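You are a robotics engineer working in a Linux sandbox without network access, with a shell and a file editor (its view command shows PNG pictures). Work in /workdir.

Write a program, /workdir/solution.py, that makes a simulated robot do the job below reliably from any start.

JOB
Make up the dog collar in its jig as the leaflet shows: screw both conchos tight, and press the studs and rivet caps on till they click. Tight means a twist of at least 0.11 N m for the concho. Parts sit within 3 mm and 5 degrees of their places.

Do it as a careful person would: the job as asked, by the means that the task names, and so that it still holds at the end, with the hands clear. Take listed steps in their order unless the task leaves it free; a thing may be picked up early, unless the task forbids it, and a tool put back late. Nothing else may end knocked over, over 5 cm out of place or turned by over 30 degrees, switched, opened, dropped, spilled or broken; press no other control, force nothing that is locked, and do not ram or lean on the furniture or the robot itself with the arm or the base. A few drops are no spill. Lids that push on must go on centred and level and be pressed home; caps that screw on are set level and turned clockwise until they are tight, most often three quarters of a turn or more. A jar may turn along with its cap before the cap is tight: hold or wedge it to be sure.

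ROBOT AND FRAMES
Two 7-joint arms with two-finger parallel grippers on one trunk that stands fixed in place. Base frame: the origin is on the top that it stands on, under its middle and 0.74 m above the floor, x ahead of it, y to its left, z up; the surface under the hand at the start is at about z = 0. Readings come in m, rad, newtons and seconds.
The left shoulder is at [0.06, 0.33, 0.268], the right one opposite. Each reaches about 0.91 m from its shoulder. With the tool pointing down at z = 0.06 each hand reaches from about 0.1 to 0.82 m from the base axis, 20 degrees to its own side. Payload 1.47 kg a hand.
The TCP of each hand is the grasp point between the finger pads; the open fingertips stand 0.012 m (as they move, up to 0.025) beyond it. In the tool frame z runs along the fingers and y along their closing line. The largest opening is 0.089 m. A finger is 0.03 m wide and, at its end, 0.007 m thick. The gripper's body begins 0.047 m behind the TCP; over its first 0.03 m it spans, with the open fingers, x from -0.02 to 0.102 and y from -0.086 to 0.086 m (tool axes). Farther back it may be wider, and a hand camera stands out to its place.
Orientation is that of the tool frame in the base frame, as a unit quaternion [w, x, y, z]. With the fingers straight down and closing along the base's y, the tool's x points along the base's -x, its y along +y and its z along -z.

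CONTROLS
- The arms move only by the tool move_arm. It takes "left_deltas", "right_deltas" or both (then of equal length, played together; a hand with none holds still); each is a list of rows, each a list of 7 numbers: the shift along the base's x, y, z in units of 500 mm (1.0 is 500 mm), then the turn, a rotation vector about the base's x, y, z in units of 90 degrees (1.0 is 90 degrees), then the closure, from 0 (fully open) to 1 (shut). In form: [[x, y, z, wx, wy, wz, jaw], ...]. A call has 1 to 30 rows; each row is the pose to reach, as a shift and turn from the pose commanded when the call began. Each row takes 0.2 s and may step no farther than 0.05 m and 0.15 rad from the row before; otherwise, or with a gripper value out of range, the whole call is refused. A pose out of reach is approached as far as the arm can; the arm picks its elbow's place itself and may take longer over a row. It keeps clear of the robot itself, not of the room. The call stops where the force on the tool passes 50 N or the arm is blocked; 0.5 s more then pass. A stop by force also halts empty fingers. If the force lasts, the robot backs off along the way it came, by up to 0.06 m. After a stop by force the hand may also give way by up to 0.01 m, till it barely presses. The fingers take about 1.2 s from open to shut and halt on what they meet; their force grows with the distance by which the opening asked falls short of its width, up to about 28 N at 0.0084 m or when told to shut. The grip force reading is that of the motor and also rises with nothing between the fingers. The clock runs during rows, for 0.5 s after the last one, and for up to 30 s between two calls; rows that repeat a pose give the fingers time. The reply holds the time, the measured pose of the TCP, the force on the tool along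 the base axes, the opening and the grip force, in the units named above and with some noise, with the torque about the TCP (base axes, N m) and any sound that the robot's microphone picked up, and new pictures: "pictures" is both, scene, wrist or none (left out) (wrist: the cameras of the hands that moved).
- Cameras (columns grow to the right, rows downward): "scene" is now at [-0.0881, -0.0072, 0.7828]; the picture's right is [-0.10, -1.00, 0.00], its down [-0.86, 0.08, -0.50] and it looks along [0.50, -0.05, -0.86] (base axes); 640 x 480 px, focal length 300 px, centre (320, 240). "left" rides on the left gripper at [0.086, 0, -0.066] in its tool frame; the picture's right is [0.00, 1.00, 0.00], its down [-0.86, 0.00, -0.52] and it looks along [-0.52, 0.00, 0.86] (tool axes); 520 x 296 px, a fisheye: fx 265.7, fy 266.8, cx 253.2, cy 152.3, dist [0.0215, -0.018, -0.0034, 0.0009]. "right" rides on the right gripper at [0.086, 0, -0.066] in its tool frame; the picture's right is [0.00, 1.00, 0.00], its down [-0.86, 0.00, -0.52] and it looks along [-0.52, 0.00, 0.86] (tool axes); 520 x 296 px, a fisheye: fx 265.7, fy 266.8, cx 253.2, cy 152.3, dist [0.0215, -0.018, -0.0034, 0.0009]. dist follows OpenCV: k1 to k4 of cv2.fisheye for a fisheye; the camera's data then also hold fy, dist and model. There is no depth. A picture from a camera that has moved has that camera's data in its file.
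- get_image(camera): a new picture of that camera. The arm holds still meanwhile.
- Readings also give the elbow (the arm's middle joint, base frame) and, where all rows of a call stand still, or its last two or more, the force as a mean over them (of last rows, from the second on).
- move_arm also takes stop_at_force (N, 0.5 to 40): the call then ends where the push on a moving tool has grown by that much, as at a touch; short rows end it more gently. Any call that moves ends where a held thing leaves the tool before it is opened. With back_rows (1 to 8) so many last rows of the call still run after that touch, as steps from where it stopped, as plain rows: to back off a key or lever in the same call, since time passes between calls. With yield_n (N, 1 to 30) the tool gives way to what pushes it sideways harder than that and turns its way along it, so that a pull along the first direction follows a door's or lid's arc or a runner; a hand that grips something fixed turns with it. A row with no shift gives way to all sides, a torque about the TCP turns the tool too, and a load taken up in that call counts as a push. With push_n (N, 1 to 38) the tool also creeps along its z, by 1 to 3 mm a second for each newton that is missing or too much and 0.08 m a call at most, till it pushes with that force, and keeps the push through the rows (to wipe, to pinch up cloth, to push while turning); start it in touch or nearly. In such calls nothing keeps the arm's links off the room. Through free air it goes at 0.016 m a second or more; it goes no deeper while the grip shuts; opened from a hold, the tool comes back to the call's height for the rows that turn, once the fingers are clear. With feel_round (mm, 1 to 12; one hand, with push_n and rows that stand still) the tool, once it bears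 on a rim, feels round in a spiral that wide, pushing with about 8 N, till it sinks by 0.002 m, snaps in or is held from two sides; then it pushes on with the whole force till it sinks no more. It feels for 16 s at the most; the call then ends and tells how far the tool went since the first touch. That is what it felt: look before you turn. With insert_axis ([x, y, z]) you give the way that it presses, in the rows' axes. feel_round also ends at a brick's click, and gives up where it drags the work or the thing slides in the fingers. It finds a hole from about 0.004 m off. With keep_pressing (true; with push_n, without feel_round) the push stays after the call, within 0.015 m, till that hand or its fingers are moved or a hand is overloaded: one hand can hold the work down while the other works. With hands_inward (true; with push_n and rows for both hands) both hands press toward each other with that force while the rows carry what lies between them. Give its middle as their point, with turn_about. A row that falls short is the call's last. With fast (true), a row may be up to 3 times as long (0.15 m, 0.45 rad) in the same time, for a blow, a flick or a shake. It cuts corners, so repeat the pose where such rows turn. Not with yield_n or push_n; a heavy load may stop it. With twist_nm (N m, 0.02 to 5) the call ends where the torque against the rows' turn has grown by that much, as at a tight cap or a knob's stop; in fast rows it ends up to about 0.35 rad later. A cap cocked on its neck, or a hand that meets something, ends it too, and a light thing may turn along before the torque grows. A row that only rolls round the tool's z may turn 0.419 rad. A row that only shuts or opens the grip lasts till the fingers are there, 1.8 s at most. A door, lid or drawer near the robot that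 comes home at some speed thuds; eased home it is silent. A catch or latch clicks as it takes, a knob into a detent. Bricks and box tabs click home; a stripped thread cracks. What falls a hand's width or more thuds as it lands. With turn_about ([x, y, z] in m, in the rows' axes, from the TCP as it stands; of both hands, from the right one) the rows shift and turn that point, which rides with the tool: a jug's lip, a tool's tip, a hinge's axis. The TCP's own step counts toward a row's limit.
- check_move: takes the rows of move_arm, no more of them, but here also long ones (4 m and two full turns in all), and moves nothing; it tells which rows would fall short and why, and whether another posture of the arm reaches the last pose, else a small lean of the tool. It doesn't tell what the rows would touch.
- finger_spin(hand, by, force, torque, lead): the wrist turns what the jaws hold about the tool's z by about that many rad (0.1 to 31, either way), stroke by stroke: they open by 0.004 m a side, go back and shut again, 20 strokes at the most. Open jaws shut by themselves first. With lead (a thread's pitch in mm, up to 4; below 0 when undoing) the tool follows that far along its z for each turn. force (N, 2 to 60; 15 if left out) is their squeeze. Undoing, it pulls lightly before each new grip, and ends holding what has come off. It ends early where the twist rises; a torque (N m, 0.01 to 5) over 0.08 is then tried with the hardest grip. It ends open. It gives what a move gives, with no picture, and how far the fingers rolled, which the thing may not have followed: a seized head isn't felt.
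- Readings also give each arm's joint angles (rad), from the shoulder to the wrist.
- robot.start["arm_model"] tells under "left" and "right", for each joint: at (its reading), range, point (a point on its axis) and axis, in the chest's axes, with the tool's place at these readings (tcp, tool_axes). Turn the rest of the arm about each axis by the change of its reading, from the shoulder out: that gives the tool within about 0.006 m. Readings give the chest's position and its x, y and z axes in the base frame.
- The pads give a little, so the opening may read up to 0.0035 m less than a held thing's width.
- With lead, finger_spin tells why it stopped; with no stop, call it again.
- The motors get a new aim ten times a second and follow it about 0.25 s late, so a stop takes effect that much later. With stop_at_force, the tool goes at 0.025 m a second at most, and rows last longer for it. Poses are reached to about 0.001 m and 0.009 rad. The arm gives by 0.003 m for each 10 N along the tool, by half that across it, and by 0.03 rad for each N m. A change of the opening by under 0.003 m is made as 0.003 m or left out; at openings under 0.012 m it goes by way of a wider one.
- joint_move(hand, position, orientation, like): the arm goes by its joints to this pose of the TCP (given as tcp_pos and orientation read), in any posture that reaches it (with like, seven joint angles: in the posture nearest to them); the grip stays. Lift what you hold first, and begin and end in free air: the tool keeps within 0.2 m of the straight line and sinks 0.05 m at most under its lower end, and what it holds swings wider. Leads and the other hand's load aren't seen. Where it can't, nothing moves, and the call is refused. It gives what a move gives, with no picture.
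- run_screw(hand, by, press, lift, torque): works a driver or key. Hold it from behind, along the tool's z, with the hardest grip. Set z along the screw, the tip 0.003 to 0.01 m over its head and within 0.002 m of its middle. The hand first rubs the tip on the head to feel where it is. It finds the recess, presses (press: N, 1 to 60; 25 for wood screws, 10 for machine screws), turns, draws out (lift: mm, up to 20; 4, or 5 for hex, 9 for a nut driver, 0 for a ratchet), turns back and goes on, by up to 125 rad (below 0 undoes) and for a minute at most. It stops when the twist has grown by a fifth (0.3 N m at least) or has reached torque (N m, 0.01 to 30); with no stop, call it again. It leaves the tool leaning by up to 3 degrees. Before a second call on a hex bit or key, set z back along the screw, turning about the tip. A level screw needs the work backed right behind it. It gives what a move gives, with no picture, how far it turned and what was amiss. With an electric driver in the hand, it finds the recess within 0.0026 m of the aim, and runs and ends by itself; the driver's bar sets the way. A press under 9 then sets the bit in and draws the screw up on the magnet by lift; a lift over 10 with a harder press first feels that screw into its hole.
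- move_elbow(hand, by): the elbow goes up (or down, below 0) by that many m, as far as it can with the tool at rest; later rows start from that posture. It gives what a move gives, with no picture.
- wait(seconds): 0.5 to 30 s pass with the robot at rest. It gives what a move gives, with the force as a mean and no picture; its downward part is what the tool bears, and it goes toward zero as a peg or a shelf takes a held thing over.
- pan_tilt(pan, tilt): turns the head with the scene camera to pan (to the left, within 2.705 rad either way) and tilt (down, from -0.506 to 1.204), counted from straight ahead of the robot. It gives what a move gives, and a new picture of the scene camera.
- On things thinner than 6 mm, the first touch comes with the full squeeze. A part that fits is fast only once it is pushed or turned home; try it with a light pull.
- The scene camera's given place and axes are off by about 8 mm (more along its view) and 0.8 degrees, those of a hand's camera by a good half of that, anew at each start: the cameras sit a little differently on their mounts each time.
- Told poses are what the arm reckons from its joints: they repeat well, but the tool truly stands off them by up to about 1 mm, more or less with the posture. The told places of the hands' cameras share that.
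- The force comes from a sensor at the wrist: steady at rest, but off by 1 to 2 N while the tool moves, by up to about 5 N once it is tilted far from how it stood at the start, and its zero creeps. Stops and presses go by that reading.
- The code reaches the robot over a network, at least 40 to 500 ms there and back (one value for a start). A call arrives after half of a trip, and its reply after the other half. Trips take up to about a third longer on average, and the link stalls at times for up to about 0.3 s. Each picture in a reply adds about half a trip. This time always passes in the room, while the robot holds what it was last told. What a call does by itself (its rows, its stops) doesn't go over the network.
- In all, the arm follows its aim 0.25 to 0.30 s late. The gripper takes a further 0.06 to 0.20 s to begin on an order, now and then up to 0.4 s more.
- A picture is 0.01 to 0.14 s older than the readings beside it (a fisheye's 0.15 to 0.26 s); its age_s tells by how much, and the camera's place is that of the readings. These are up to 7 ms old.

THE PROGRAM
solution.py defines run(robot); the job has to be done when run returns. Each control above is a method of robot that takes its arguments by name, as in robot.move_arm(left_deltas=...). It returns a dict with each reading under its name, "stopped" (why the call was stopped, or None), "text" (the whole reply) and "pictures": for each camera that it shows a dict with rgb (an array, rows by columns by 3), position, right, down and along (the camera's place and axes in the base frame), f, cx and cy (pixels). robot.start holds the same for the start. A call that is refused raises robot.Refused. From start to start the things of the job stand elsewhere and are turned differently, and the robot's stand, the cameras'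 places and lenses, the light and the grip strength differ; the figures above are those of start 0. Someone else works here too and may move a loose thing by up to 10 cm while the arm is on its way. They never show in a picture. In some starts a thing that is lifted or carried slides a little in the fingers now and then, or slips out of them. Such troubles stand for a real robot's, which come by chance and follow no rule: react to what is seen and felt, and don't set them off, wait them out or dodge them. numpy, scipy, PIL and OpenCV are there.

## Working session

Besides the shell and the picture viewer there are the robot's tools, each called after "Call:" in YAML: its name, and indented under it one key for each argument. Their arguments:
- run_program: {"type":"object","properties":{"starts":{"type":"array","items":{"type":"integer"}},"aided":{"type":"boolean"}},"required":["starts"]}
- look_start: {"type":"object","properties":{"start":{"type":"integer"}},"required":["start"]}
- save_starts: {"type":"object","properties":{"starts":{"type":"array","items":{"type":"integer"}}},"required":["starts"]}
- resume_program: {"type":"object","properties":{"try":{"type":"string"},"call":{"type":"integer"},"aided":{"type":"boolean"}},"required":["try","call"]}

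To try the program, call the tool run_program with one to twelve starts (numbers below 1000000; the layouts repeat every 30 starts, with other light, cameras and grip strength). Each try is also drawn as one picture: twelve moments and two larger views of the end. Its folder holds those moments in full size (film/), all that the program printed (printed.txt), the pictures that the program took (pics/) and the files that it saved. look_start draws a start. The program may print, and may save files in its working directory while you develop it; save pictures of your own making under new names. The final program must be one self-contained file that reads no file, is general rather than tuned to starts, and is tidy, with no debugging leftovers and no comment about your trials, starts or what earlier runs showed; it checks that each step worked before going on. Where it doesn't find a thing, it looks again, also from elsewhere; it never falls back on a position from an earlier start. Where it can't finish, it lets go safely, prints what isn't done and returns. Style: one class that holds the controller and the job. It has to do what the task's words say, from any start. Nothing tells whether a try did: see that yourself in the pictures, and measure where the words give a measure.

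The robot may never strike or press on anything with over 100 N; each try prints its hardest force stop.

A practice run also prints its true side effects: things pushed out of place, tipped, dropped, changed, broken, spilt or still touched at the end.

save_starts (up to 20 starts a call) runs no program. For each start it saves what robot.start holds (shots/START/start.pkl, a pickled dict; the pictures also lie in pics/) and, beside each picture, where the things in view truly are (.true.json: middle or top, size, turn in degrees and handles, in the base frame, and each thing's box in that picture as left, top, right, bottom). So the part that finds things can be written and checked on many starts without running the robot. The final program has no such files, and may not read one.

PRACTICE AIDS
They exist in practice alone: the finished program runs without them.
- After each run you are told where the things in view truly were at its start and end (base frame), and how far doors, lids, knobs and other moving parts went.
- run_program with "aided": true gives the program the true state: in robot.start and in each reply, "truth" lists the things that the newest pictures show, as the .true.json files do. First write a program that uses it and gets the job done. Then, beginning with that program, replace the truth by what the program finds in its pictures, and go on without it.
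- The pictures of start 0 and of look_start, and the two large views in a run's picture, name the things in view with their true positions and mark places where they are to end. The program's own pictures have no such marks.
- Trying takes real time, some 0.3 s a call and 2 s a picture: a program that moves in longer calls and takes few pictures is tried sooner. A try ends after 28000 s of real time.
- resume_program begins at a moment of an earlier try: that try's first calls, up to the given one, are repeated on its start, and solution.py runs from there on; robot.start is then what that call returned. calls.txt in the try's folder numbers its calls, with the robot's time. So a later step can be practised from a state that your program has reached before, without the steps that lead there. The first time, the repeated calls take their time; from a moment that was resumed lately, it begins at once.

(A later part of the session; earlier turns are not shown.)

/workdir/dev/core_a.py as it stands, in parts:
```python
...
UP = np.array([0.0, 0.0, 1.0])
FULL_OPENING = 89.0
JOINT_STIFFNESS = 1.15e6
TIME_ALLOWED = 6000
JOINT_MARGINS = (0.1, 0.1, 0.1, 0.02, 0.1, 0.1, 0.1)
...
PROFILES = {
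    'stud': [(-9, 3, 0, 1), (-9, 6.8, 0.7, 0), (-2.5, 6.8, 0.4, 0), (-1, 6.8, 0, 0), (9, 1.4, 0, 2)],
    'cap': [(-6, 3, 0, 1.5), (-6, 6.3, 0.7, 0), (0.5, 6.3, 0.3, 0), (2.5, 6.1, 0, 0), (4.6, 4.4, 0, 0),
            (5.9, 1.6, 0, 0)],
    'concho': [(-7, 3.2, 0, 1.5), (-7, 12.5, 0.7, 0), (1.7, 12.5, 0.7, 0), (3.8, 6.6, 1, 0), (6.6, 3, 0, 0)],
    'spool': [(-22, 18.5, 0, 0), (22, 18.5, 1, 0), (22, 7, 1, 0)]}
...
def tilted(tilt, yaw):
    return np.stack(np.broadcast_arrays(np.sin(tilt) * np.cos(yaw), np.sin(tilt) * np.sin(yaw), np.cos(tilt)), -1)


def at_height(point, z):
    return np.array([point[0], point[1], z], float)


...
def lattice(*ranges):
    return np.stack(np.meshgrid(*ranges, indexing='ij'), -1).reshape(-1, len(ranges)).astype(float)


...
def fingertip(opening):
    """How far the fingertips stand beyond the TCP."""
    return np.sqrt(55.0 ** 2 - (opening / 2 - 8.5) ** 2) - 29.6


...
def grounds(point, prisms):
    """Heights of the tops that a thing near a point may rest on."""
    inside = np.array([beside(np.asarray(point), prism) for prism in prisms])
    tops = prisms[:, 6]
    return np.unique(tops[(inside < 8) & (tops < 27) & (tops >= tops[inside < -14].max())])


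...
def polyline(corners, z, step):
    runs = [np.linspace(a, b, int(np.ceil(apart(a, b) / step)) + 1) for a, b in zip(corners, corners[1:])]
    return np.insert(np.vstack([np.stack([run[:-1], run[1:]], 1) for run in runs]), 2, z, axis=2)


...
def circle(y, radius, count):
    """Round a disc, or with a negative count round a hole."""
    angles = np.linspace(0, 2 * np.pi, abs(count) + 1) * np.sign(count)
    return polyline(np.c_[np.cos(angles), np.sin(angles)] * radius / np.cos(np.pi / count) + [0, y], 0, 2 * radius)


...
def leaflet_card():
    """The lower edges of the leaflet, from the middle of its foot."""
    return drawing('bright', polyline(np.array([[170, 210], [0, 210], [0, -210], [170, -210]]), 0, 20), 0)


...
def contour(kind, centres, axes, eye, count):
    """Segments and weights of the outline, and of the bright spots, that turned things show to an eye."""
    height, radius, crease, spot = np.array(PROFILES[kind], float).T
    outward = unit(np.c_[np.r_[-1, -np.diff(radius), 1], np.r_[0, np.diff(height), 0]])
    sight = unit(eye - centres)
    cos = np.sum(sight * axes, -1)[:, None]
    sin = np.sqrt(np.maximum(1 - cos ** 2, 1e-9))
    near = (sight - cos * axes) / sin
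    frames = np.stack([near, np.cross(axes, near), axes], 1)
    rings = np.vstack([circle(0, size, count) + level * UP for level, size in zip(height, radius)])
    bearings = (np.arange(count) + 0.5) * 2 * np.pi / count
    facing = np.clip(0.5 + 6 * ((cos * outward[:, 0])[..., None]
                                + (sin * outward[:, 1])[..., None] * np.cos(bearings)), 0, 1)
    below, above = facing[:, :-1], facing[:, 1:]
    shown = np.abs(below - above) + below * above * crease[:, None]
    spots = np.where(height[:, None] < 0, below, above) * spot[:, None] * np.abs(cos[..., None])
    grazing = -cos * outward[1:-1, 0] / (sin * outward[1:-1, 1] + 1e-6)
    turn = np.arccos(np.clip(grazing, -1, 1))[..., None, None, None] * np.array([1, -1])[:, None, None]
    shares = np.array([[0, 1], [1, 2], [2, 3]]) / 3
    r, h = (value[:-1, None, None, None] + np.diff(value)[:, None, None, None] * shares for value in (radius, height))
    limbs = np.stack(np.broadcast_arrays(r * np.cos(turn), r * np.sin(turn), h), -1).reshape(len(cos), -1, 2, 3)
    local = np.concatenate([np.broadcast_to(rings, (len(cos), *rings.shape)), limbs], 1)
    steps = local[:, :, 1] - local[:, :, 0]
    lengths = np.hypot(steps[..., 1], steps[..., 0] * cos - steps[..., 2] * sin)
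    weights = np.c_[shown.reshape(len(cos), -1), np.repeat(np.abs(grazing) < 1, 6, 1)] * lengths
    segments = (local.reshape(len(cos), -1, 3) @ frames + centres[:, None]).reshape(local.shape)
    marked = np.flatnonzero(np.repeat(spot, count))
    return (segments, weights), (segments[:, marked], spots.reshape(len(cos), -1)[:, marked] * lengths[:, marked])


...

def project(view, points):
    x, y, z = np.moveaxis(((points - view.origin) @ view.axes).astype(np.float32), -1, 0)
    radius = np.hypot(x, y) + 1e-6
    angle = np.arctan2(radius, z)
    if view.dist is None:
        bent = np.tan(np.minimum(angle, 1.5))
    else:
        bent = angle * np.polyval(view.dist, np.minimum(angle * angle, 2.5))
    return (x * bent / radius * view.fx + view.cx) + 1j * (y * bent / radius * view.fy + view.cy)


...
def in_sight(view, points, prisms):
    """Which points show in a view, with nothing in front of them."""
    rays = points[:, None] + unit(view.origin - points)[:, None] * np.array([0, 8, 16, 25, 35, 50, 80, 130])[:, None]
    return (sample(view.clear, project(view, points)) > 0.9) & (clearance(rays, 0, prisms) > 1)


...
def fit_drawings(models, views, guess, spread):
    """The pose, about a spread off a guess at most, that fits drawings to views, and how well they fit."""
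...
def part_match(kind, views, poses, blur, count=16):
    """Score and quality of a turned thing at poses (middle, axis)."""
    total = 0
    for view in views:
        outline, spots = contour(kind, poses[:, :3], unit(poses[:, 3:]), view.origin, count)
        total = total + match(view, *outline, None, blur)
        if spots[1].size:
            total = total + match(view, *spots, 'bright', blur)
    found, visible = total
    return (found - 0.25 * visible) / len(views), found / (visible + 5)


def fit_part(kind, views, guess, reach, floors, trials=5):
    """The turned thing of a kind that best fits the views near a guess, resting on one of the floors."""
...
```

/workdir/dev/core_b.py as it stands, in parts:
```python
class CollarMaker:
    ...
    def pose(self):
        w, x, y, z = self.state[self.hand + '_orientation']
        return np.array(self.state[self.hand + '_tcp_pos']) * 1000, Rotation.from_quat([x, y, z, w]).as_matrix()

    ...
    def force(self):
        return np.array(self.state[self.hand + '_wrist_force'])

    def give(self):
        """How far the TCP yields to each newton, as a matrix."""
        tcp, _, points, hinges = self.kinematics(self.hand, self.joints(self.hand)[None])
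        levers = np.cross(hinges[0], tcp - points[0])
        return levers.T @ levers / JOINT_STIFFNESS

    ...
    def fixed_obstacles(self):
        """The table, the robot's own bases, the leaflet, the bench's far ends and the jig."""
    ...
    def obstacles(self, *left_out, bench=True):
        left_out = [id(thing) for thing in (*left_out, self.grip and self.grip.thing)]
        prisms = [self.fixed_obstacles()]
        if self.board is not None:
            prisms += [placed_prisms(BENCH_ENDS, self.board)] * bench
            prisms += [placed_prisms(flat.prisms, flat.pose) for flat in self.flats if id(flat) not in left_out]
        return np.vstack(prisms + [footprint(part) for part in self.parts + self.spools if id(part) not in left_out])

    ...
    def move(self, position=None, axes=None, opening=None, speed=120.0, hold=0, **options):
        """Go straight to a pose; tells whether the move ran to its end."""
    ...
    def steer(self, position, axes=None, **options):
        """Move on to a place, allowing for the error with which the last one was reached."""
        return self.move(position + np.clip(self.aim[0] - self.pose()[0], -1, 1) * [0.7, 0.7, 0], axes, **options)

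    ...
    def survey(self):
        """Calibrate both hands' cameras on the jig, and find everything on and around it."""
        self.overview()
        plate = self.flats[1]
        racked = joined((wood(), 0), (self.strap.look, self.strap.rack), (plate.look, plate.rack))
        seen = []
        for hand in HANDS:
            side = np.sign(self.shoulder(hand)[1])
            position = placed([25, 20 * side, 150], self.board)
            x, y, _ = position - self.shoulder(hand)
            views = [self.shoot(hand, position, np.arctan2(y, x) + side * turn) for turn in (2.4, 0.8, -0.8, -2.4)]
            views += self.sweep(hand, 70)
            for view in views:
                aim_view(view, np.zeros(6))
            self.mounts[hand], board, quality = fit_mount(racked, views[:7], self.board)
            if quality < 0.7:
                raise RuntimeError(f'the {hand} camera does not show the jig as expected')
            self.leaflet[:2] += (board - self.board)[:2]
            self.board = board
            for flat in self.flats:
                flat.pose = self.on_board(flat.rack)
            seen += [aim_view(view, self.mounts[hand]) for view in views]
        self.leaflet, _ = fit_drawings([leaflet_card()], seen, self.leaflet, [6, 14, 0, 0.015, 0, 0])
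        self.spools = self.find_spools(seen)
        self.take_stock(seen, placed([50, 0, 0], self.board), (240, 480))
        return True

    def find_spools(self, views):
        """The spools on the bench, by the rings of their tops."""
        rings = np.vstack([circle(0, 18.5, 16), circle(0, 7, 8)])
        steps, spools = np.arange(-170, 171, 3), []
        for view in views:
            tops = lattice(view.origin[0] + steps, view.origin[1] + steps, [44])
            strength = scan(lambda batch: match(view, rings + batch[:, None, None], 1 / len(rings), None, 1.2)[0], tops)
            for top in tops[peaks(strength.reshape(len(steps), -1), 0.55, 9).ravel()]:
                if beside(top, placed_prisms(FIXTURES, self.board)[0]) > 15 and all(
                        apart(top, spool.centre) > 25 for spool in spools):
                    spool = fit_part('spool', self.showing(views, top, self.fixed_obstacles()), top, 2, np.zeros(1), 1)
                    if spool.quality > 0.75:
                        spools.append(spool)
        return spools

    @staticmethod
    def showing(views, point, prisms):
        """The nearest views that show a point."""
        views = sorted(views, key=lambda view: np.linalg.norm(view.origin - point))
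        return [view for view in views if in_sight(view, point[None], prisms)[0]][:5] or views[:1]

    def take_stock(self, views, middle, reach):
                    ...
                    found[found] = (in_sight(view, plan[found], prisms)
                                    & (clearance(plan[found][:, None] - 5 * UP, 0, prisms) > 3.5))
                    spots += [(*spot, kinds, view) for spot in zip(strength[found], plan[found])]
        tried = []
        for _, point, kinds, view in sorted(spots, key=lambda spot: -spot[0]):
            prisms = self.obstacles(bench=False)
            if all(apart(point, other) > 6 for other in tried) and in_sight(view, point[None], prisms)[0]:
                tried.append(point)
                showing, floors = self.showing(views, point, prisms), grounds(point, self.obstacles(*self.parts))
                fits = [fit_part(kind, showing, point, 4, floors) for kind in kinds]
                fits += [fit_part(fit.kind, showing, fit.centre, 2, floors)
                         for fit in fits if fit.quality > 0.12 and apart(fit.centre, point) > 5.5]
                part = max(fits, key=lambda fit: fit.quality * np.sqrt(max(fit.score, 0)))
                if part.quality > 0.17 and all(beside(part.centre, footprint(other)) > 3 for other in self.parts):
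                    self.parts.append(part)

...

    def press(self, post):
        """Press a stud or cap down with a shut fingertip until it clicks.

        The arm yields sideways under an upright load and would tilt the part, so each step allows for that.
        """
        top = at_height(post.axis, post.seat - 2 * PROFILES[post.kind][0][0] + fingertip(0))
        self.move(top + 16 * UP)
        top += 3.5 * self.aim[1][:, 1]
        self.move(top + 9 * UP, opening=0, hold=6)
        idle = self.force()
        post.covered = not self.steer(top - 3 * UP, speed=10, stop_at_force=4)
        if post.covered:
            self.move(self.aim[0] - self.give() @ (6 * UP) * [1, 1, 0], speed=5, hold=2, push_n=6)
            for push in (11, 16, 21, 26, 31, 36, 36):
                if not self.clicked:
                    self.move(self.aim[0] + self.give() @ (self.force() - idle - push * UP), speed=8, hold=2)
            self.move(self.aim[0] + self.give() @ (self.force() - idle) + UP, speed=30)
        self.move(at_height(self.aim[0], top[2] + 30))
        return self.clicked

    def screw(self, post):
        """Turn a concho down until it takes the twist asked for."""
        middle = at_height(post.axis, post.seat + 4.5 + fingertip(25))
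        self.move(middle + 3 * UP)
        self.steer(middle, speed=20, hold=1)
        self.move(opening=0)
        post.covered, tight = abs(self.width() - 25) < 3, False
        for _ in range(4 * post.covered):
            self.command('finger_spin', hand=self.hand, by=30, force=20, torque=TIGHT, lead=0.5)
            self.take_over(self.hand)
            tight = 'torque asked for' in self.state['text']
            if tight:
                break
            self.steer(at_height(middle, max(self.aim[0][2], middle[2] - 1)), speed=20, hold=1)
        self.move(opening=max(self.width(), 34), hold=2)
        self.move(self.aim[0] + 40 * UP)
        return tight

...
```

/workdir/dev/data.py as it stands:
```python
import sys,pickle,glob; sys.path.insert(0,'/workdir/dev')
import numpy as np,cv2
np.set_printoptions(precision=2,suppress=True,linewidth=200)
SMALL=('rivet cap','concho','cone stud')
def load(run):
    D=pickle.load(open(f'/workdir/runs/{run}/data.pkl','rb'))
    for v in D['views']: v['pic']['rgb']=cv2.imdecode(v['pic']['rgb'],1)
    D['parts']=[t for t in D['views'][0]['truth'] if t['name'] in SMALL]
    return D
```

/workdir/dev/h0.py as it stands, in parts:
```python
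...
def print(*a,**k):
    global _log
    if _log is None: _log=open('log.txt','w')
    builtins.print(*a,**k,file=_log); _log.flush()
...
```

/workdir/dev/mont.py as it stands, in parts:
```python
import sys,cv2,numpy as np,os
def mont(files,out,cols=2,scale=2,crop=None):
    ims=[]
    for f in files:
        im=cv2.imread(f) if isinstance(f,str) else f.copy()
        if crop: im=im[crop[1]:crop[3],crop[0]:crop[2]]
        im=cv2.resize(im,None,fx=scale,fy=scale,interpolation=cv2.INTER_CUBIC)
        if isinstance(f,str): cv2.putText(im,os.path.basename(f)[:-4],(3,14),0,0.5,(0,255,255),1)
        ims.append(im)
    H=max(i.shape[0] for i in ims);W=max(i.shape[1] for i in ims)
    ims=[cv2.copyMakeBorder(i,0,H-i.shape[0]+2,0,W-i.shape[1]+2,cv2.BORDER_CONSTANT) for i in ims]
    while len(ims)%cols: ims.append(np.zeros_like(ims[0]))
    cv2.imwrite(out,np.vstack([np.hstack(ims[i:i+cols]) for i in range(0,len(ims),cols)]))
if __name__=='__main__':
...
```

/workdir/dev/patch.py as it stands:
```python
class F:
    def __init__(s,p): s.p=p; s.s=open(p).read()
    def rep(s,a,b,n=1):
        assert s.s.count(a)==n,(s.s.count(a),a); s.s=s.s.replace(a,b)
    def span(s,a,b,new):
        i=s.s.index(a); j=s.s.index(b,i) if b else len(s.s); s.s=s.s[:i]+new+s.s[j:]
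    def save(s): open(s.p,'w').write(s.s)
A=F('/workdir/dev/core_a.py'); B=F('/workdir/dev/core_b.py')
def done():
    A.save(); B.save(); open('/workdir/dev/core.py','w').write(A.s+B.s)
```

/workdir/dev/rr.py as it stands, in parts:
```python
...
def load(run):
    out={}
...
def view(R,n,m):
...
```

```bash
cd /workdir; cat > dev/p1.py <<'E'
from patch import *
A.rep("""    return polyline(np.c_[np.cos(angles), np.sin(angles)] * radius / np.cos(np.pi / count) + [0, y], 0, 2 * radius)
""","""    corners = tilted(np.pi / 2, angles) * radius / np.cos(np.pi / count) + [0, y, 0]
    return np.stack([corners[:-1], corners[1:]], 1)
""")
A.rep("""    rings = np.vstack([circle(0, size, count) + level * UP for level, size in zip(height, radius)])
""","""    rings = np.vstack(np.multiply.outer(radius, circle(0, 1, count)) + np.outer(height, UP)[:, None, None])
""")
A.rep("""def project(view, points):""","""def closeup(view, point, reach):
    \"\"\"The part of a view that shows what is within reach of a point.\"\"\"
    pixel, half = project(view, point), int(reach * view.fx / np.linalg.norm(point - view.origin)) + 15
    top, left = np.clip([int(pixel.imag) - half, int(pixel.real) - half], 0, np.array(view.clear.shape) - 15)
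    window = np.s_[top:top + 2 * half, left:left + 2 * half]
    return SimpleNamespace(**{**vars(view), 'rgb': view.rgb[window], 'clear': view.clear[window], 'cache': {},
                              'cx': view.cx - int(left), 'cy': view.cy - int(top)})


def project(view, points):""")
A.rep("JOINT_STIFFNESS = 1.15e6\n","JOINT_COMPLIANCE = 1.2e-6\nTOOL_COMPLIANCE = 0.22\n")
B.rep("return levers.T @ levers / JOINT_STIFFNESS","return levers.T @ levers * JOINT_COMPLIANCE + np.eye(3) * TOOL_COMPLIANCE")
B.rep("""        \"\"\"The nearest views that show a point.\"\"\"
        views = sorted(views, key=lambda view: np.linalg.norm(view.origin - point))
        return [view for view in views if in_sight(view, point[None], prisms)[0]][:5] or views[:1]
""","""        \"\"\"Close-ups from the nearest views that show a point.\"\"\"
        views = sorted(views, key=lambda view: np.linalg.norm(view.origin - point))
        views = [view for view in views if in_sight(view, point[None], prisms)[0]][:5] or views[:1]
        return [closeup(view, point, reach) for view in views]
""")
B.rep("def showing(views, point, prisms):","def showing(views, point, prisms, reach):")
B.rep("""                    spool = fit_part('spool', self.showing(views, top, self.fixed_obstacles()), top, 2, np.zeros(1), 1)
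""","""                    showing = self.showing(views, top, self.fixed_obstacles(), 65)
                    spool = fit_part('spool', showing, top, 2, np.zeros(1), 1)
""")
B.rep("""                showing, floors = self.showing(views, point, prisms), grounds(point, self.obstacles(*self.parts))
""","""                showing, floors = self.showing(views, point, prisms, 36), grounds(point, self.obstacles(*self.parts))
""")
B.rep("""        for view in views:
            tops = lattice(""","""        for view in views:
            view.cache.clear()
            tops = lattice(""")
B.rep("""        self.leaflet, _ = fit_drawings([leaflet_card()], seen, self.leaflet, [6, 14, 0, 0.015, 0, 0])
""","""        self.leaflet, _ = fit_drawings([leaflet_card()], seen, self.leaflet, [6, 14, 0, 0.015, 0, 0])
""")
B.span("    def press(self, post):","    def screw(self",'''    def press(self, post):
        """Press a stud or cap down with a shut fingertip until it clicks.

        The arm yields sideways under an upright load and would tilt the part, so each step allows for that.
        """
        def tip():
            position, axes = self.pose()
            return position + fingertip(0) * axes[:, 2]

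        top = at_height(post.axis, post.seat - 2 * PROFILES[post.kind][0][0] + fingertip(0))
        self.move(top + 16 * UP)
        top += 3.5 * self.aim[1][:, 1]
        self.move(top + 9 * UP, opening=0, hold=6)
        idle = self.force()
        post.covered = not self.steer(top - 3 * UP, speed=10, stop_at_force=4)
        touch = tip()
        for push in (5, 9, 13, 17, 21, 25, 29, 33, 37, 39, 0) * post.covered:
            if not (self.clicked and push):
                excess = self.force() - idle - push * UP
                self.move(self.aim[0] + self.give() @ excess + at_height(touch - tip(), 0), speed=15, hold=2)
        self.move(at_height(self.aim[0], top[2] + 30))
        return self.clicked

''')
done()
E
dev/py p1.py; dev/py replay.py 015_start7 0 42 22 | cut -c1-150
```

```text
== 0 t=0 cpu=0 survey
    mount q 1.23 [ 279.6 -104.4    0. ] [0. 0. 0.]
    mount q 1.29 [ 280.2 -104.9    0. ] [-0.1  0.   0. ]
    fit bright 18 q 0.98 moved [-3.2 -2.3  0. ] [-0.5  0.   0. ]
 board [ 280.2 -104.9    0. ] [-0.1  0.   0. ] leaflet [510.1 -11.1   0. ] [  1.1   0.  -59. ] mounts [ 0.3  3.  -4.9 -0.1  0.1  0.5] [-3.7  1.8  1.7 
   <stud [ 379.7 -334.    18.8] tilt 90 az -157 q 0.43 d 0.39>
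   <stud [ 436.5 -158.4    7.1] tilt 88 az 40 q 0.48 d 0.51>
   <stud [ 247.6 -452.3    6.8] tilt 90 az -178 q 0.33 d 0.13>
   <stud [428.6 -69.    6.8] tilt 90 az 159 q 0.52 d 0.51>
   <stud [276.9 242.3   6.8] tilt 90 az 165 q 0.29 d 0.93>
   <concho [ 351.  -391.9   19.3] tilt 1 az -170 q 0.70 d 0.46>
   <cap [405.  152.7   6. ] tilt 0 az 96 q 0.28 d 0.80>
   <concho [422.8  42.7   7.4] tilt 2 az -120 q 0.76 d 0.52>
   <cap [ 459.3 -212.5    6. ] tilt 0 az -4 q 0.54 d 0.82>
   <stud [ 336.7 -452.6    9.1] tilt 1 az 152 q 0.29 d 0.83>
   <spool [ 178.6 -530.5   22.1] tilt 0 az -27 q 1.58 d 0.00>
   <spool [ 249.5 -530.4   22. ] tilt 0 az -114 q 1.36 d 0.00>
   <spool [ 319.8 -530.5   22.2] tilt 0 az 152 q 1.15 d 0.00>
== 42 t=86 cpu=45 lay strap
         9991531 function calls (9991368 primitive calls) in 44.401 seconds

   Ordered by: cumulative time
   List reduced from 524 to 22 due to restriction <22>

   ncalls  tottime  percall  cumtime  percall filename:lineno(function)
        1    0.000    0.000   44.401   44.401 /workdir/dev/replay.py:21(replay)
        1    0.000    0.000   44.396   44.396 /workdir/dev/core.py:1446(run)
        1    0.000    0.000   44.396   44.396 /workdir/dev/core.py:1437(work)
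        2    0.000    0.000   44.396   22.198 /workdir/dev/wrap.py:46(persist)
        2    0.000    0.000   44.396   22.198 /workdir/dev/core.py:1417(persist)
        2    0.000    0.000   44.396   22.198 /workdir/dev/wrap.py:49(st)
        1    0.001    0.001   43.987   43.987 /workdir/dev/wrap.py:61(survey)
        1    0.001    0.001   43.985   43.985 /workdir/dev/core.py:912(survey)
        1    0.058    0.058   28.209   28.209 /workdir/dev/core.py:963(take_stock)
       57    0.023    0.000   26.416    0.463 /workdir/dev/core.py:523(fit_part)
     2463    0.077    0.000   25.653    0.010 /workdir/dev/core.py:533(score)
     2520    0.142    0.000   25.577    0.010 /workdir/dev/core.py:511(part_match)
      342    0.129    0.000   25.100    0.073 /workdir/dev/core.py:432(climb)
    25943    1.711    0.000   24.326    0.001 /workdir/dev/core.py:402(match)
     1883    0.004    0.000   13.833    0.007 /workdir/dev/core.py:544(<lambda>)
       85    0.003    0.000   13.814    0.163 /workdir/dev/core.py:428(scan)
    27761   10.491    0.000   12.009    0.000 /workdir/dev/core.py:348(project)
        3    0.000    0.000   11.059    3.686 /workdir/dev/wrap.py:85(g)
        2    0.001    0.000    9.999    4.999 /workdir/dev/core.py:472(fit_mount)
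    12318    5.909    0.000    9.746    0.001 /workdir/dev/core.py:271(contour)
      124    0.000    0.000    7.133    0.058 /workdir/dev/core.py:540(<lambda>)
       92    2.018    0.022    5.984    0.065 /workdir/dev/core.py:495(tally)


cpu 45.259140315 MB 436.17578125
```

```bash
cd /workdir; cat dev/dry.py; cat dev/dv2.py; ls shots | head -50 | tr '\n' ' '
```

```text
"""dev only: kinematic dry run of the planners with true places"""
import sys,pickle,time,traceback; sys.path.insert(0,'/workdir/dev')
import numpy as np, core
from core import *
np.set_printoptions(precision=2,suppress=True,linewidth=200)
KIND={'rivet cap':'cap','concho':'concho','cone stud':'stud'}
L=pickle.load(open('/workdir/dev/layouts.pkl','rb'))
class Bot:
    class Refused(Exception): pass
    def __init__(s,n):
        s.start=pickle.load(open(f'/workdir/shots/{n}/start.pkl','rb')); s.st=dict(s.start); s.calls=0; s.pics=0; s.t=0; s.warn=[]
    def put(s,hand,q):
        p,R,_,_=s.m.kinematics(hand,q[None]); x,y,z,w=Rotation.from_matrix(R[0]).as_quat()
        s.st[hand+'_tcp_pos']=p[0]/1000; s.st[hand+'_orientation']=[w,x,y,z]; s.st[hand+'_joint angles']=q
    def out(s,text=''):
        s.calls+=1; s.st['text']=text; s.st['stopped']=None; return dict(s.st)
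    def joint_move(s,hand,position,orientation,like):
        s.t+=1+np.abs(np.array(like)-s.st[hand+'_joint angles']).max(); s.put(hand,np.array(like)); return s.out()
    def move_arm(s,left_deltas=None,right_deltas=None,**kw):
        hand='left' if left_deltas else 'right'; rows=np.array(left_deltas or right_deltas); assert len(rows)<=30
        st=np.diff(np.vstack([np.zeros(7),rows]),axis=0)
        assert np.linalg.norm(st[:,:3],axis=1).max()*500<=50.01 and np.linalg.norm(st[:,3:6],axis=1).max()*np.pi/2<=0.15,rows
        assert np.isfinite(rows).all()
        q=np.array(s.st[hand+'_joint angles']); p,R,_,_=s.m.kinematics(hand,q[None]); r=rows[-1]; s.t+=0.2*len(rows)+0.8
        s.pics+='pictures' in kw
        q2=s.m.solve(hand,p+r[:3]*500,rotation(r[3:6]*np.pi/2)@R,[q])[0]
        w=(1-r[6])*89
        s.st[hand+'_width']=max(w,s.m.between)/1000
        if np.isnan(q2).any():
            s.warn.append(('reach',hand,p[0].round(),(r[:3]*500).round())); return s.out('out of reach')
        s.put(hand,q2); return s.out('snap' if 'push_n' in kw else '')
    def finger_spin(s,**kw): return s.out('torque asked for')
core.fit_drawings=lambda m,v,g,sp:(np.array(g,float),1.5)
core.blank=lambda *a:0
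core.climb=lambda sc,start,*a:np.array(start,float)
core.part_match=lambda k,v,p,*a:(np.ones(len(p)),np.ones(len(p)))
class Dry(CollarMaker):
    between=0
    def photograph(s,position=None,opening=None):
        s.move(position,opening=opening,hold=1,pictures='wrist'); p,R=s.pose()
        return SimpleNamespace(tcp=p,tool=R,origin=p+R@CAMERA_AXES@CAMERA_OFFSET)
    def survey(s):
        for hand in HANDS:
            s.take_over(hand); x,y,z=s.aim[0]; s.move([min(x,330),y,max(z,330)],speed=200)
        for hand in HANDS: s.take_over(hand); s.park()
        T=L[s.n]; g=lambda nm:[t for t in T if nm in t['name']]
        s.board=np.r_[np.array(g('strap')[0]['centre'][:2])*1000-[83,0],0,0,0,0]
        t=(g('leaflet')+[dict(centre=(s.board[:3]+[285,50,0])/1000,yaw=-90)])[0]; s.leaflet=np.r_[np.array(t['centre'][:2])*1000,0,np.radians(t['yaw']+90),0,0]
        s.leaflet[:2]-=79.5*np.array([np.cos(s.leaflet[3]),np.sin(s.leaflet[3])])
        for f in s.flats: f.pose=s.on_board(f.rack)
        for hand in HANDS:
            side=np.sign(s.shoulder(hand)[1]); position=placed([25,20*side,150],s.board); x,y,_=position-s.shoulder(hand)
            [s.shoot(hand,position,np.arctan2(y,x)+side*turn) for turn in (2.4,0.8,-0.8,-2.4)]; s.sweep(hand,70)
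        rnd=np.random.default_rng(s.n+s.seed)
        for t in T:
            if t['name'] in KIND:
                ax=tilted(np.radians(t['tilt']),np.radians(t['yaw']) if not s.seed else rnd.uniform(0,7)); k=KIND[t['name']]; c=np.array(t['centre'])*1000
                s.parts.append(SimpleNamespace(kind=k,centre=c,axis=ax,quality=1,doubt=0))
            if 'spool' in t['name']: s.spools.append(SimpleNamespace(kind='spool',centre=np.array(t['centre'])*1000,axis=UP))
        return True
    def examine(s,part): s.look_at(part.centre,3); return part
    def register(s,views): pass
    def find_flat(s,f): return s.look_at(f.pose[:3],2)
    def close_on(s,p,a,w):
        s.between=w; super().close_on(p,a,w)
    def let_go(s):
        g=s.grip; s.between=0; super().let_go()
        if hasattr(g.thing,'kind'):
            p=g.thing; t=np.degrees(np.arccos(p.axis[2]))
            if any(p is q for q in s.parts):
                s.note.append(f'{s.hand[0]}{p.kind[:2]}{s.t0:.0f}>{t:.0f}'+(str(p.centre[:2].round()) if s.t0<1 else ''))
                p.axis=UP if t<32 else tilted(np.pi/2,np.arctan2(p.axis[1],p.axis[0])); p.centre[2]=12+extent(p.kind,p.axis,-UP)
        else: g.thing.pose[2]=g.thing.seat[2]
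    def take_part(s,part,post):
        s.t0=np.degrees(np.arccos(part.axis[2])); s.cur=part
        try: super().take_part(part,post)
        except RuntimeError as e: raise RuntimeError(f'{e} take {part.kind} {(part.centre-s.board[:3]).round()} tilt {s.t0:.0f}')
    def press(s,post): s.clicked=False; super().press(post); post.covered=True; return True
    def screw(s,post): s.between=25; r=super().screw(post); s.between=0; return r
    def next_part(s,kind):
        assert any(p.kind==kind for p in s.parts); return super().next_part(kind)
    def take_stock(s,*a): pass
    def persist(s,step,*things,goes=6):
        def st(*a):
            try: return step(*a)
            except RuntimeError as e:
                print('   ',*[f.name for f in traceback.extract_tb(e.__traceback__)][1:],*[getattr(x,'name','') for x in a],end=' '); raise
        return super().persist(st,*things,goes=min(goes,4))
if __name__=='__main__':
    for n in map(int,sys.argv[2:]):
        b=Bot(n); m=b.m=Dry(b); m.n=n; m.seed=int(sys.argv[1]); m.note=[]; t=time.time()
        for h in HANDS: b.put(h,np.array(b.st[h+'_joint angles']))
        m.state=dict(b.st)
        print('==',n,end=' ')
        try: m.run()
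        except Exception: print(traceback.format_exc()[-500:])
        print(f'  calls {b.calls} pics {b.pics} sim {b.t:.0f}s cpu {time.time()-t:.0f}s',' '.join(m.note),b.warn,flush=True)
"""dev helpers for core"""
from data import *
from core import *
import core
from mont import mont
RUNS=['011_start59']+[f'012_start{s}' for s in (30,32,33,34,37,40,42,46,47,51,57,58)]
KIND={'rivet cap':'cap','concho':'concho','cone stud':'stud'}
def mv(v,mount=np.zeros(6)):
    h=v['cam']
    if h=='scene': w=make_view(v['pic'])
    else: w=hand_view(v['pic'],np.array(v['state'][h+'_tcp_pos'])*1000,v['state'][h+'_width']*1000,mount)
    w.tag=v['tag']; w.truth=v['truth']; w.hand=h; return w
def board_truth(D): return np.r_[np.array([t['centre'] for t in D['views'][0]['truth'] if t['name']=='tan face strap'][0][:2])*1000-[83,0],0,0,0,0]
def draw(view,segs=None,w=None,scale=2,im=None,col=(0,255,255),mask=False):
    if im is None:
        im=cv2.resize(view.rgb[...,::-1].clip(0,255).astype(np.uint8),None,fx=scale,fy=scale,interpolation=cv2.INTER_CUBIC)
        if mask:
            cs,_=cv2.findContours(cv2.resize(view.clear,None,fx=scale,fy=scale).round().astype(np.uint8),cv2.RETR_LIST,cv2.CHAIN_APPROX_NONE); cv2.drawContours(im,cs,-1,(0,0,255),1)
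    if segs is not None:
        e=(project(view,segs)+0.5+0.5j)*scale-0.5-0.5j
        for k,(a,b) in enumerate(e):
            if w is None or w[k]>0.01:
                if abs(a)<5000 and abs(b)<5000: cv2.line(im,(int(a.real*16),int(a.imag*16)),(int(b.real*16),int(b.imag*16)),col,1,cv2.LINE_AA,4)
    return im
def tent_truth(D):
    for v in [dict(truth=D['start_truth'])]+D['views']:
        for t in v['truth']:
            if 'leaflet' in t['name']: return np.r_[np.array(t['centre'][:2])*1000,0,np.radians(t['yaw']+90),0,0]
0 1 10 11 12 13 14 15 16 17 18 19 2 20 21 22 23 24 25 26 27 28 29 3 4 5 6 7 8 9 
```

```bash
cd /workdir; cat > dev/ll.py <<'E'
import pickle,numpy as np,sys
L=pickle.load(open('layouts.pkl','rb'))
KIND={'rivet cap':'cap','concho':'concho','cone stud':'stud'}
for n in range(30):
    T=L[n]; b=np.r_[np.array([t for t in T if 'strap' in t['name']][0]['centre'][:2])*1000-[83,0],0]
    out=[]
    for t in T:
        if t['name'] in KIND:
            c=np.array(t['centre'])*1000-b
            d=max(abs(c[0])-117.5,abs(c[1])-329.5)
            if abs(d)<16 or t['tilt'] not in (0,88,89,90) or n in map(int,sys.argv[1:]): out.append(f"{KIND[t['name']]}({c[0]:.0f},{c[1]:.0f},{c[2]:.0f}) t{t['tilt']} y{t['yaw']:.0f} d{d:.0f}")
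    print(n,len([t for t in T if t['name'] in KIND]),' | '.join(out))
E
dev/py ll.py 29; ls runs | head -60 | tr '\n' ' '
```

```text
0 10 cap(132,-61,6) t0 y85 d14 | concho(132,124,7) t0 y-167 d14 | concho(113,-341,13) t38 y108 d12 | stud(85,347,6) t119 y19 d18 | stud(128,-295,7) t90 y123 d10 | stud(111,-239,19) t90 y97 d-6
1 10 stud(153,-82,7) t92 y134 d36 | stud(-1,-322,19) t90 y65 d-8 | stud(-60,-320,19) t90 y-162 d-10
2 10 cap(131,9,6) t0 y-87 d14 | cap(133,72,6) t0 y-143 d16 | concho(129,-111,12) t33 y-92 d12 | stud(-67,322,19) t90 y-79 d-8 | stud(142,-218,6) t118 y-3 d24 | stud(114,-342,7) t90 y-22 d12
3 10 cap(133,141,6) t0 y100 d16 | stud(128,210,7) t90 y-72 d10
4 10 concho(129,-249,13) t37 y40 d12 | stud(-65,341,6) t118 y145 d12 | stud(128,166,7) t90 y73 d10
5 10 stud(95,315,19) t90 y55 d-14 | stud(133,-206,7) t90 y-73 d16
6 10 concho(130,-267,7) t0 y-38 d12 | stud(131,339,7) t90 y38 d14 | stud(7,-346,6) t119 y-8 d16
7 10 cap(125,257,6) t0 y18 d8
8 10 cap(130,218,6) t0 y-80 d12 | concho(38,-344,7) t0 y106 d14 | stud(152,268,7) t92 y149 d34 | stud(130,66,7) t90 y55 d12 | stud(125,-230,6) t119 y3 d8
9 10 cap(133,-25,6) t0 y15 d16 | concho(131,-228,7) t0 y-83 d14 | stud(51,317,19) t90 y-64 d-12
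10 10 stud(-39,348,6) t118 y107 d18 | stud(133,35,7) t90 y-75 d16
11 10 cap(125,228,6) t0 y37 d8 | stud(131,47,7) t90 y-35 d14 | stud(126,150,7) t90 y12 d8 | stud(10,-317,19) t90 y-132 d-12 | stud(94,-348,6) t118 y-106 d18
12 10 cap(124,129,6) t88 y-91 d6 | stud(-11,327,19) t90 y-15 d-2 | stud(29,-314,19) t90 y85 d-16
13 10 stud(-46,326,19) t90 y105 d-4 | stud(130,-218,7) t90 y-174 d12 | stud(116,-316,19) t90 y78 d-2
14 10 concho(107,-247,19) t0 y-155 d-10 | stud(127,167,7) t90 y177 d10 | stud(5,-339,7) t90 y-77 d10
15 10 stud(131,338,7) t90 y81 d14 | stud(117,-312,19) t90 y-89 d-0
16 10 cap(128,-121,6) t0 y-22 d10 | concho(46,-325,19) t0 y150 d-4 | stud(-16,325,19) t90 y87 d-4 | stud(127,-310,9) t154 y3 d10
17 10 concho(-30,-342,12) t32 y105 d12 | stud(-79,351,6) t118 y96 d22 | stud(132,-276,7) t90 y115 d14 | stud(70,-340,7) t90 y-91 d10
18 10 stud(133,139,9) t0 y-8 d16 | stud(132,-217,7) t90 y142 d14
19 10 stud(74,-341,6) t119 y100 d12 | stud(108,-274,19) t90 y-14 d-10 | stud(-37,-320,19) t90 y58 d-10
20 10 concho(104,-259,19) t0 y-18 d-14 | stud(46,327,19) t90 y171 d-2 | stud(106,-311,19) t90 y21 d-12
21 10 cap(133,-71,6) t0 y-94 d16 | concho(128,-152,13) t36 y90 d10
22 10 concho(131,-128,7) t0 y37 d14 | stud(129,97,7) t90 y139 d12 | stud(109,-264,19) t90 y17 d-8
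23 10 stud(-12,336,7) t101 y38 d6 | stud(113,-295,19) t90 y-133 d-4 | stud(106,-330,19) t90 y-135 d0 | stud(27,-337,6) t119 y-71 d8
24 10 stud(-9,-327,19) t90 y-145 d-2 | stud(104,-301,19) t90 y-44 d-14 | stud(-40,-319,19) t90 y9 d-10
25 10 cap(128,83,6) t0 y63 d10 | stud(6,343,7) t90 y-111 d14 | stud(-46,-327,19) t90 y-156 d-2
26 10 stud(69,341,7) t90 y108 d12 | stud(85,-341,7) t90 y-98 d12
27 10 concho(-63,-367,7) t164 y-112 d38 | stud(129,160,7) t90 y-61 d12 | stud(47,-345,9) t0 y-117 d16
28 10 concho(74,-366,7) t164 y157 d36
29 10 cap(41,241,18) t0 y126 d-76 | cap(151,133,6) t0 y111 d34 | concho(131,-89,12) t32 y-7 d14 | concho(45,-364,7) t164 y124 d34 | stud(1,328,19) t90 y142 d-2 | stud(22,196,19) t90 y-77 d-96 | stud(174,-39,7) t90 y-37 d56 | stud(6,-346,6) t118 y-76 d16 | stud(93,-343,6) t119 y108 d14 | stud(61,-341,7) t90 y-164 d12
002_start1 004_start0 005_start0 005_start19 005_start5 005_start7 006_start19 006_start2 006_start5 007_start18 007_start4 008_start18 009_start18 010_start18 011_start59 012_start30 012_start32 012_start33 012_start34 012_start37 012_start40 012_start42 012_start46 012_start47 012_start51 012_start57 012_start58 013_start33 013_start57 013_start59 014_start18 014_start9 015_start18 015_start19 015_start21 015_start7 
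```

```bash
cd /workdir; echo '{}' > dev/cfg.json; cat solution.py
```

```text
import sys; sys.path.insert(0,'/workdir/dev')
from wrap import run
```

Call:
run_program:
  starts: [83,89,72,77]
  aided: true

```text
start 83: the program ran to its end; ended at 1370 s after 630 calls; force stops 0; side effects: none; picture: runs/016_start83/film.png
truly, at the start (base frame, m): tan face strap middle [0.363, -0.055, 0.024], turned -90.0 degrees; brass collar plate middle [0.288, 0.02, 0.022], turned -90.0 degrees; red rosette middle [0.288, -0.155, 0.023], turned -90.0 degrees; red rosette middle [0.288, -0.215, 0.023], turned -90.0 degrees; lead ring tab middle [0.361, 0.207, 0.036], turned -90.0 degrees; rivet cap middle [0.314, 0.095, 0.018], turned 117.0 degrees; rivet cap middle [0.442, -0.221, 0.006], turned -146.0 degrees; concho middle [0.425, -0.014, 0.007], turned -97.0 degrees; concho middle [0.309, -0.346, 0.019], turned -152.0 degrees; cone stud middle [0.268, 0.281, 0.007], turned 38.0 degrees; cone stud middle [0.315, 0.189, 0.019], turned 51.0 degrees; cone stud middle [0.325, -0.002, 0.019], turned 55.0 degrees; cone stud middle [0.393, -0.35, 0.019], turned -133.0 degrees; cone stud middle [0.386, -0.385, 0.019], turned -135.0 degrees; cone stud middle [0.307, -0.392, 0.006], turned -72.0 degrees; collar leaflet middle [0.565, -0.013, 0.133], turned -89.0 degrees
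truly, at the end (base frame, m): tan face strap middle [0.211, -0.044, 0.018], turned -90.0 degrees; brass collar plate middle [0.211, -0.043, 0.021], turned -89.0 degrees; red rosette middle [0.211, 0.052, 0.021], turned -90.0 degrees; red rosette middle [0.211, -0.139, 0.021], turned -90.0 degrees; lead ring tab middle [0.211, 0.132, 0.034], turned -90.0 degrees; concho middle [0.21, 0.053, 0.029], turned 172.0 degrees; concho middle [0.21, -0.139, 0.029], turned -32.0 degrees; cone stud middle [0.264, 0.283, 0.007], turned -117.0 degrees; cone stud middle [0.21, 0.123, 0.033], turned -77.0 degrees; folded orange t-shirt middle [0.114, 0.716, 0.029], turned -89.0 degrees; folded orange t-shirt middle [0.131, 0.721, 0.009], turned -91.0 degrees; collar strap middle [0.21, -0.052, 0.02], turned -90.0 degrees; collar board middle [0.28, -0.055, 0.013], turned -90.0 degrees; collar leaflet middle [0.565, -0.013, 0.133], turned -89.0 degrees; orange t-shirt middle [0.537, 0.753, 0.048], its own corners (two of the hem, then the upper outer ends) [[0.443, 0.745, 0.007], [0.547, 0.771, 0.006], [0.456, 0.627, 0.016], [0.468, 0.812, 0.005]], the middle of its top edge [0.646, 0.721, 0.008], 12% lying open; washing box middle [0.545, 0.73, 0.043], turned -90.0 degrees
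Setback: no hand can get there.
Setback: no hand can get there.
Setback: no hand can get there.
Setback: no hand can get there.
Setback: the stud is not where it was expected.
Setback: the part slipped out of the fingers.
Setback: no hand can get there.
Setback: the fingers met something on their way down.
Setback: no hand can get there.
Setback: no hand can get there.
Setback: the part slipped out of the fingers.
DEV ABORT

start 89: the program ran to its end; ended at 1580 s after 730 calls; force stops 0; side effects: none; picture: runs/016_start89/film.png
truly, at the start (base frame, m): tan face strap middle [0.413, -0.005, 0.024], turned -90.0 degrees; brass collar plate middle [0.338, 0.07, 0.022], turned -90.0 degrees; red rosette middle [0.338, -0.105, 0.023], turned -90.0 degrees; red rosette middle [0.338, -0.165, 0.023], turned -90.0 degrees; lead ring tab middle [0.411, 0.257, 0.036], turned -90.0 degrees; rivet cap middle [0.371, 0.236, 0.018], turned 126.0 degrees; rivet cap middle [0.481, 0.128, 0.006], turned 111.0 degrees; concho middle [0.461, -0.094, 0.012], turned -7.0 degrees; concho middle [0.375, -0.369, 0.007], turned 124.0 degrees; cone stud middle [0.331, 0.323, 0.019], turned 142.0 degrees; cone stud middle [0.352, 0.191, 0.019], turned -77.0 degrees; cone stud middle [0.504, -0.044, 0.007], turned -37.0 degrees; cone stud middle [0.336, -0.351, 0.006], turned -76.0 degrees; cone stud middle [0.423, -0.348, 0.006], turned 108.0 degrees; cone stud middle [0.391, -0.346, 0.007], turned -164.0 degrees; collar leaflet middle [0.618, 0.049, 0.133], turned -90.0 degrees
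truly, at the end (base frame, m): tan face strap middle [0.259, 0.007, 0.018], turned -90.0 degrees; brass collar plate middle [0.259, 0.006, 0.021], turned -90.0 degrees; red rosette middle [0.26, 0.103, 0.021], turned -92.0 degrees; red rosette middle [0.26, -0.089, 0.021], turned -91.0 degrees; lead ring tab middle [0.26, 0.182, 0.034], turned -90.0 degrees; rivet cap middle [0.26, 0.031, 0.028], turned 27.0 degrees; rivet cap middle [0.26, -0.017, 0.028], turned 86.0 degrees; concho middle [0.26, 0.103, 0.029], turned 54.0 degrees; concho middle [0.26, -0.089, 0.029], turned -55.0 degrees; cone stud middle [0.26, -0.159, 0.029], turned -103.0 degrees; cone stud middle [0.26, 0.141, 0.029], turned 81.0 degrees; cone stud middle [0.26, -0.127, 0.029], turned -158.0 degrees; cone stud middle [0.26, 0.065, 0.029], turned -67.0 degrees; cone stud middle [0.26, -0.051, 0.029], turned 178.0 degrees; clamp bolt middle [0.255, -0.574, 0.03], turned -36.0 degrees; blue sewing spool middle [0.23, -0.43, 0.022], turned -90.0 degrees
Setback: no hand can get there.
The collar is made up.

start 72: the program ran to its end; ended at 817 s after 361 calls; force stops 0; side effects: collar strap was pushed out of place; picture: runs/016_start72/film.png
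truly, at the start (base frame, m): tan face strap middle [0.413, -0.105, 0.024], turned -90.0 degrees; brass collar plate middle [0.338, -0.03, 0.022], turned -90.0 degrees; red rosette middle [0.338, -0.205, 0.023], turned -90.0 degrees; red rosette middle [0.338, -0.265, 0.023], turned -90.0 degrees; lead ring tab middle [0.411, 0.157, 0.036], turned -90.0 degrees; rivet cap middle [0.507, 0.126, 0.006], turned 58.0 degrees; rivet cap middle [0.454, 0.024, 0.006], turned -91.0 degrees; concho middle [0.467, -0.159, 0.007], turned 118.0 degrees; concho middle [0.299, -0.451, 0.007], turned -112.0 degrees; cone stud middle [0.319, 0.222, 0.019], turned -15.0 degrees; cone stud middle [0.43, 0.116, 0.019], turned 7.0 degrees; cone stud middle [0.467, -0.049, 0.007], turned 156.0 degrees; cone stud middle [0.359, -0.419, 0.019], turned 85.0 degrees; cone stud middle [0.401, -0.404, 0.019], turned -113.0 degrees; cone stud middle [0.375, -0.328, 0.019], turned 61.0 degrees; collar leaflet middle [0.621, -0.159, 0.133], turned -96.0 degrees
truly, at the end (base frame, m): tan face strap middle [0.313, -0.041, 0.025], turned -96.0 degrees; brass collar plate middle [0.312, -0.041, 0.027], turned -96.0 degrees; red rosette middle [0.323, 0.054, 0.028], turned -95.0 degrees; red rosette middle [0.339, -0.266, 0.023], turned -113.0 degrees; lead ring tab middle [0.411, 0.157, 0.036], turned -90.0 degrees; rivet cap middle [0.313, -0.017, 0.035], turned 30.0 degrees; rivet cap middle [0.308, -0.065, 0.034], turned -148.0 degrees; concho middle [0.319, 0.055, 0.039], turned 36.0 degrees; concho middle [0.26, 0.002, 0.019], turned 48.0 degrees; cone stud middle [0.334, 0.239, 0.006], turned 163.0 degrees; cone stud middle [0.43, 0.117, 0.019], turned 97.0 degrees; cone stud middle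 [0.467, -0.049, 0.007], turned 156.0 degrees; folded orange t-shirt middle [0.163, 0.666, 0.029], turned -89.0 degrees; collar strap middle [0.312, -0.05, 0.028], turned -96.0 degrees; folded orange t-shirt middle [0.18, 0.671, 0.009], turned -91.0 degrees; collar board middle [0.33, -0.105, 0.013], turned -90.0 degrees
Setback: something is in the way over the post.
Setback: the concho is not where it was expected.
Setback: the concho is not where it was expected.
Setback: the concho on post 3 is not fast.
Setback: the concho is not where it was expected.
Setback: the concho is not where it was expected.
Setback: the concho is not where it was expected.
Setback: the concho is not where it was expected.
Setback: the concho is not where it was expected.
Setback: the concho is not where it was expected.
Setback: the concho is not where it was expected.
DEV ABORT

start 77: the program ran to its end; ended at 1394 s after 655 calls; force stops 0; side effects: none; picture: runs/016_start77/film.png
truly, at the start (base frame, m): tan face strap middle [0.413, -0.005, 0.024], turned -90.0 degrees; brass collar plate middle [0.338, 0.07, 0.022], turned -90.0 degrees; red rosette middle [0.338, -0.105, 0.023], turned -90.0 degrees; red rosette middle [0.338, -0.165, 0.023], turned -90.0 degrees; lead ring tab middle [0.411, 0.257, 0.036], turned -90.0 degrees; rivet cap middle [0.488, 0.011, 0.006], turned -33.0 degrees; rivet cap middle [0.48, -0.121, 0.006], turned 163.0 degrees; concho middle [0.477, 0.051, 0.007], turned -100.0 degrees; concho middle [0.3, -0.347, 0.012], turned 105.0 degrees; cone stud middle [0.251, 0.346, 0.006], turned 96.0 degrees; cone stud middle [0.373, 0.139, 0.019], turned -152.0 degrees; cone stud middle [0.503, 0.229, 0.007], turned 72.0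 degrees; cone stud middle [0.462, -0.281, 0.007], turned 115.0 degrees; cone stud middle [0.368, -0.237, 0.019], turned 73.0 degrees; cone stud middle [0.4, -0.345, 0.007], turned -91.0 degrees; cream sewing spool middle [0.37, -0.43, 0.022], turned -90.0 degrees
truly, at the end (base frame, m): tan face strap middle [0.261, 0.006, 0.018], turned -90.0 degrees; brass collar plate middle [0.26, 0.007, 0.021], turned -90.0 degrees; red rosette middle [0.261, 0.103, 0.021], turned -87.0 degrees; red rosette middle [0.261, -0.089, 0.021], turned -90.0 degrees; lead ring tab middle [0.261, 0.182, 0.034], turned -90.0 degrees; rivet cap middle [0.26, 0.031, 0.028], turned -138.0 degrees; concho middle [0.26, 0.103, 0.029], turned -175.0 degrees; concho middle [0.261, -0.089, 0.029], turned 16.0 degrees; cone stud middle [0.251, 0.346, 0.006], turned 96.0 degrees; cone stud middle [0.26, 0.173, 0.033], turned 72.0 degrees; cone stud middle [0.26, 0.141, 0.029], turned -82.0 degrees; cone stud middle [0.26, 0.065, 0.029], turned -39.0 degrees; collar strap middle [0.26, -0.002, 0.02], turned -90.0 degrees; collar board middle [0.33, -0.005, 0.013], turned -90.0 degrees; folded orange t-shirt middle [0.163, 0.766, 0.029], turned -89.0 degrees; folded orange t-shirt middle [0.18, 0.771, 0.009], turned -91.0 degrees
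Setback: the concho on post 3 is not fast.
Setback: no clear route for the right arm.
Setback: no clear route for the right arm.
Setback: the part slipped out of the fingers.
Setback: no clear route for the right arm.
Setback: no clear route for the right arm.
Setback: no clear route for the right arm.
Setback: no clear route for the right arm.
Setback: no clear route for the right arm.
Setback: no clear route for the right arm.
Setback: no clear route for the right arm.
DEV ABORT
```

```bash
cd /workdir; cat dev/lg; grep -n "SETBACK\|^==\|pressed\|REFUSED" runs/016_start72/log.txt | cut -c1-170 | head -50
```

```text
#!/bin/bash
# lg run from to : compact log
sed -n "${2:-1},${3:-\$}p" /workdir/runs/$1/log.txt | grep -v '^    fit\|^ register' | sed -E "s/(left|right) joints allow a turn about the tool's z of: \[[^]]*\] \| //; s/stopped in row ([0-9]+) \((left|right) hand\): the force on the tool changed.*/FORCESTOP r\1/; s/ +/ /g; s/\[ /[/g" | cut -c1-${4:-200}
1:== 0 t=0 cpu=0 survey
20:== 42 t=95 cpu=48 lay strap
32:== 61 t=158 cpu=50 lay plate
44:== 80 t=190 cpu=51 fasten cap on post 5
52: pressed 109 True covered True  [0.1 0.2 3.8] [-1.   0.5  7.6] [ 0.3 -0.1 11. ] [ 0.3  0.7 16. ] [ 0.  -0.1 19.2]
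53:== 109 t=242 cpu=53 fasten cap on post 6
58:== 128 t=280 cpu=57 fasten cap on post 6
66: pressed 157 True covered True  [0.1 0.4 3.9] [-0.7 -1.1  9. ] [ 0.6  0.8 10. ] [-0.3 -0.4 16.8] [-0.1  0.1 18.7] [-0.7 -0.7  3.1]
67:== 157 t=333 cpu=59 lay rosette
79:== 176 t=367 cpu=61 fasten concho on post 3
85:!! SETBACK 213 fasten put_on feel_onto feel_onto something is in the way over the post
87:== 220 t=441 cpu=65 fasten concho on post 3
88:!! SETBACK 232 fasten examine examine the concho is not where it was expected
89:== 232 t=469 cpu=75 fasten concho on post 3
90:!! SETBACK 244 fasten examine examine the concho is not where it was expected
91:== 244 t=504 cpu=86 fasten concho on post 3
99:!! SETBACK 273 fasten the concho on post 3 is not fast
100:== 273 t=569 cpu=92 fasten concho on post 3
101:!! SETBACK 285 fasten examine examine the concho is not where it was expected
102:== 285 t=599 cpu=104 fasten concho on post 3
103:!! SETBACK 299 fasten examine examine the concho is not where it was expected
104:== 299 t=643 cpu=118 fasten concho on post 3
105:!! SETBACK 311 fasten examine examine the concho is not where it was expected
106:== 311 t=676 cpu=125 fasten concho on post 3
107:!! SETBACK 323 fasten examine examine the concho is not where it was expected
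108:== 323 t=708 cpu=133 fasten concho on post 3
109:!! SETBACK 335 fasten examine examine the concho is not where it was expected
110:== 335 t=741 cpu=142 fasten concho on post 3
111:!! SETBACK 349 fasten examine examine the concho is not where it was expected
112:== 349 t=780 cpu=156 fasten concho on post 3
113:!! SETBACK 361 fasten examine examine the concho is not where it was expected
114:== 361 t=817 cpu=166 fasten concho on post 3
```

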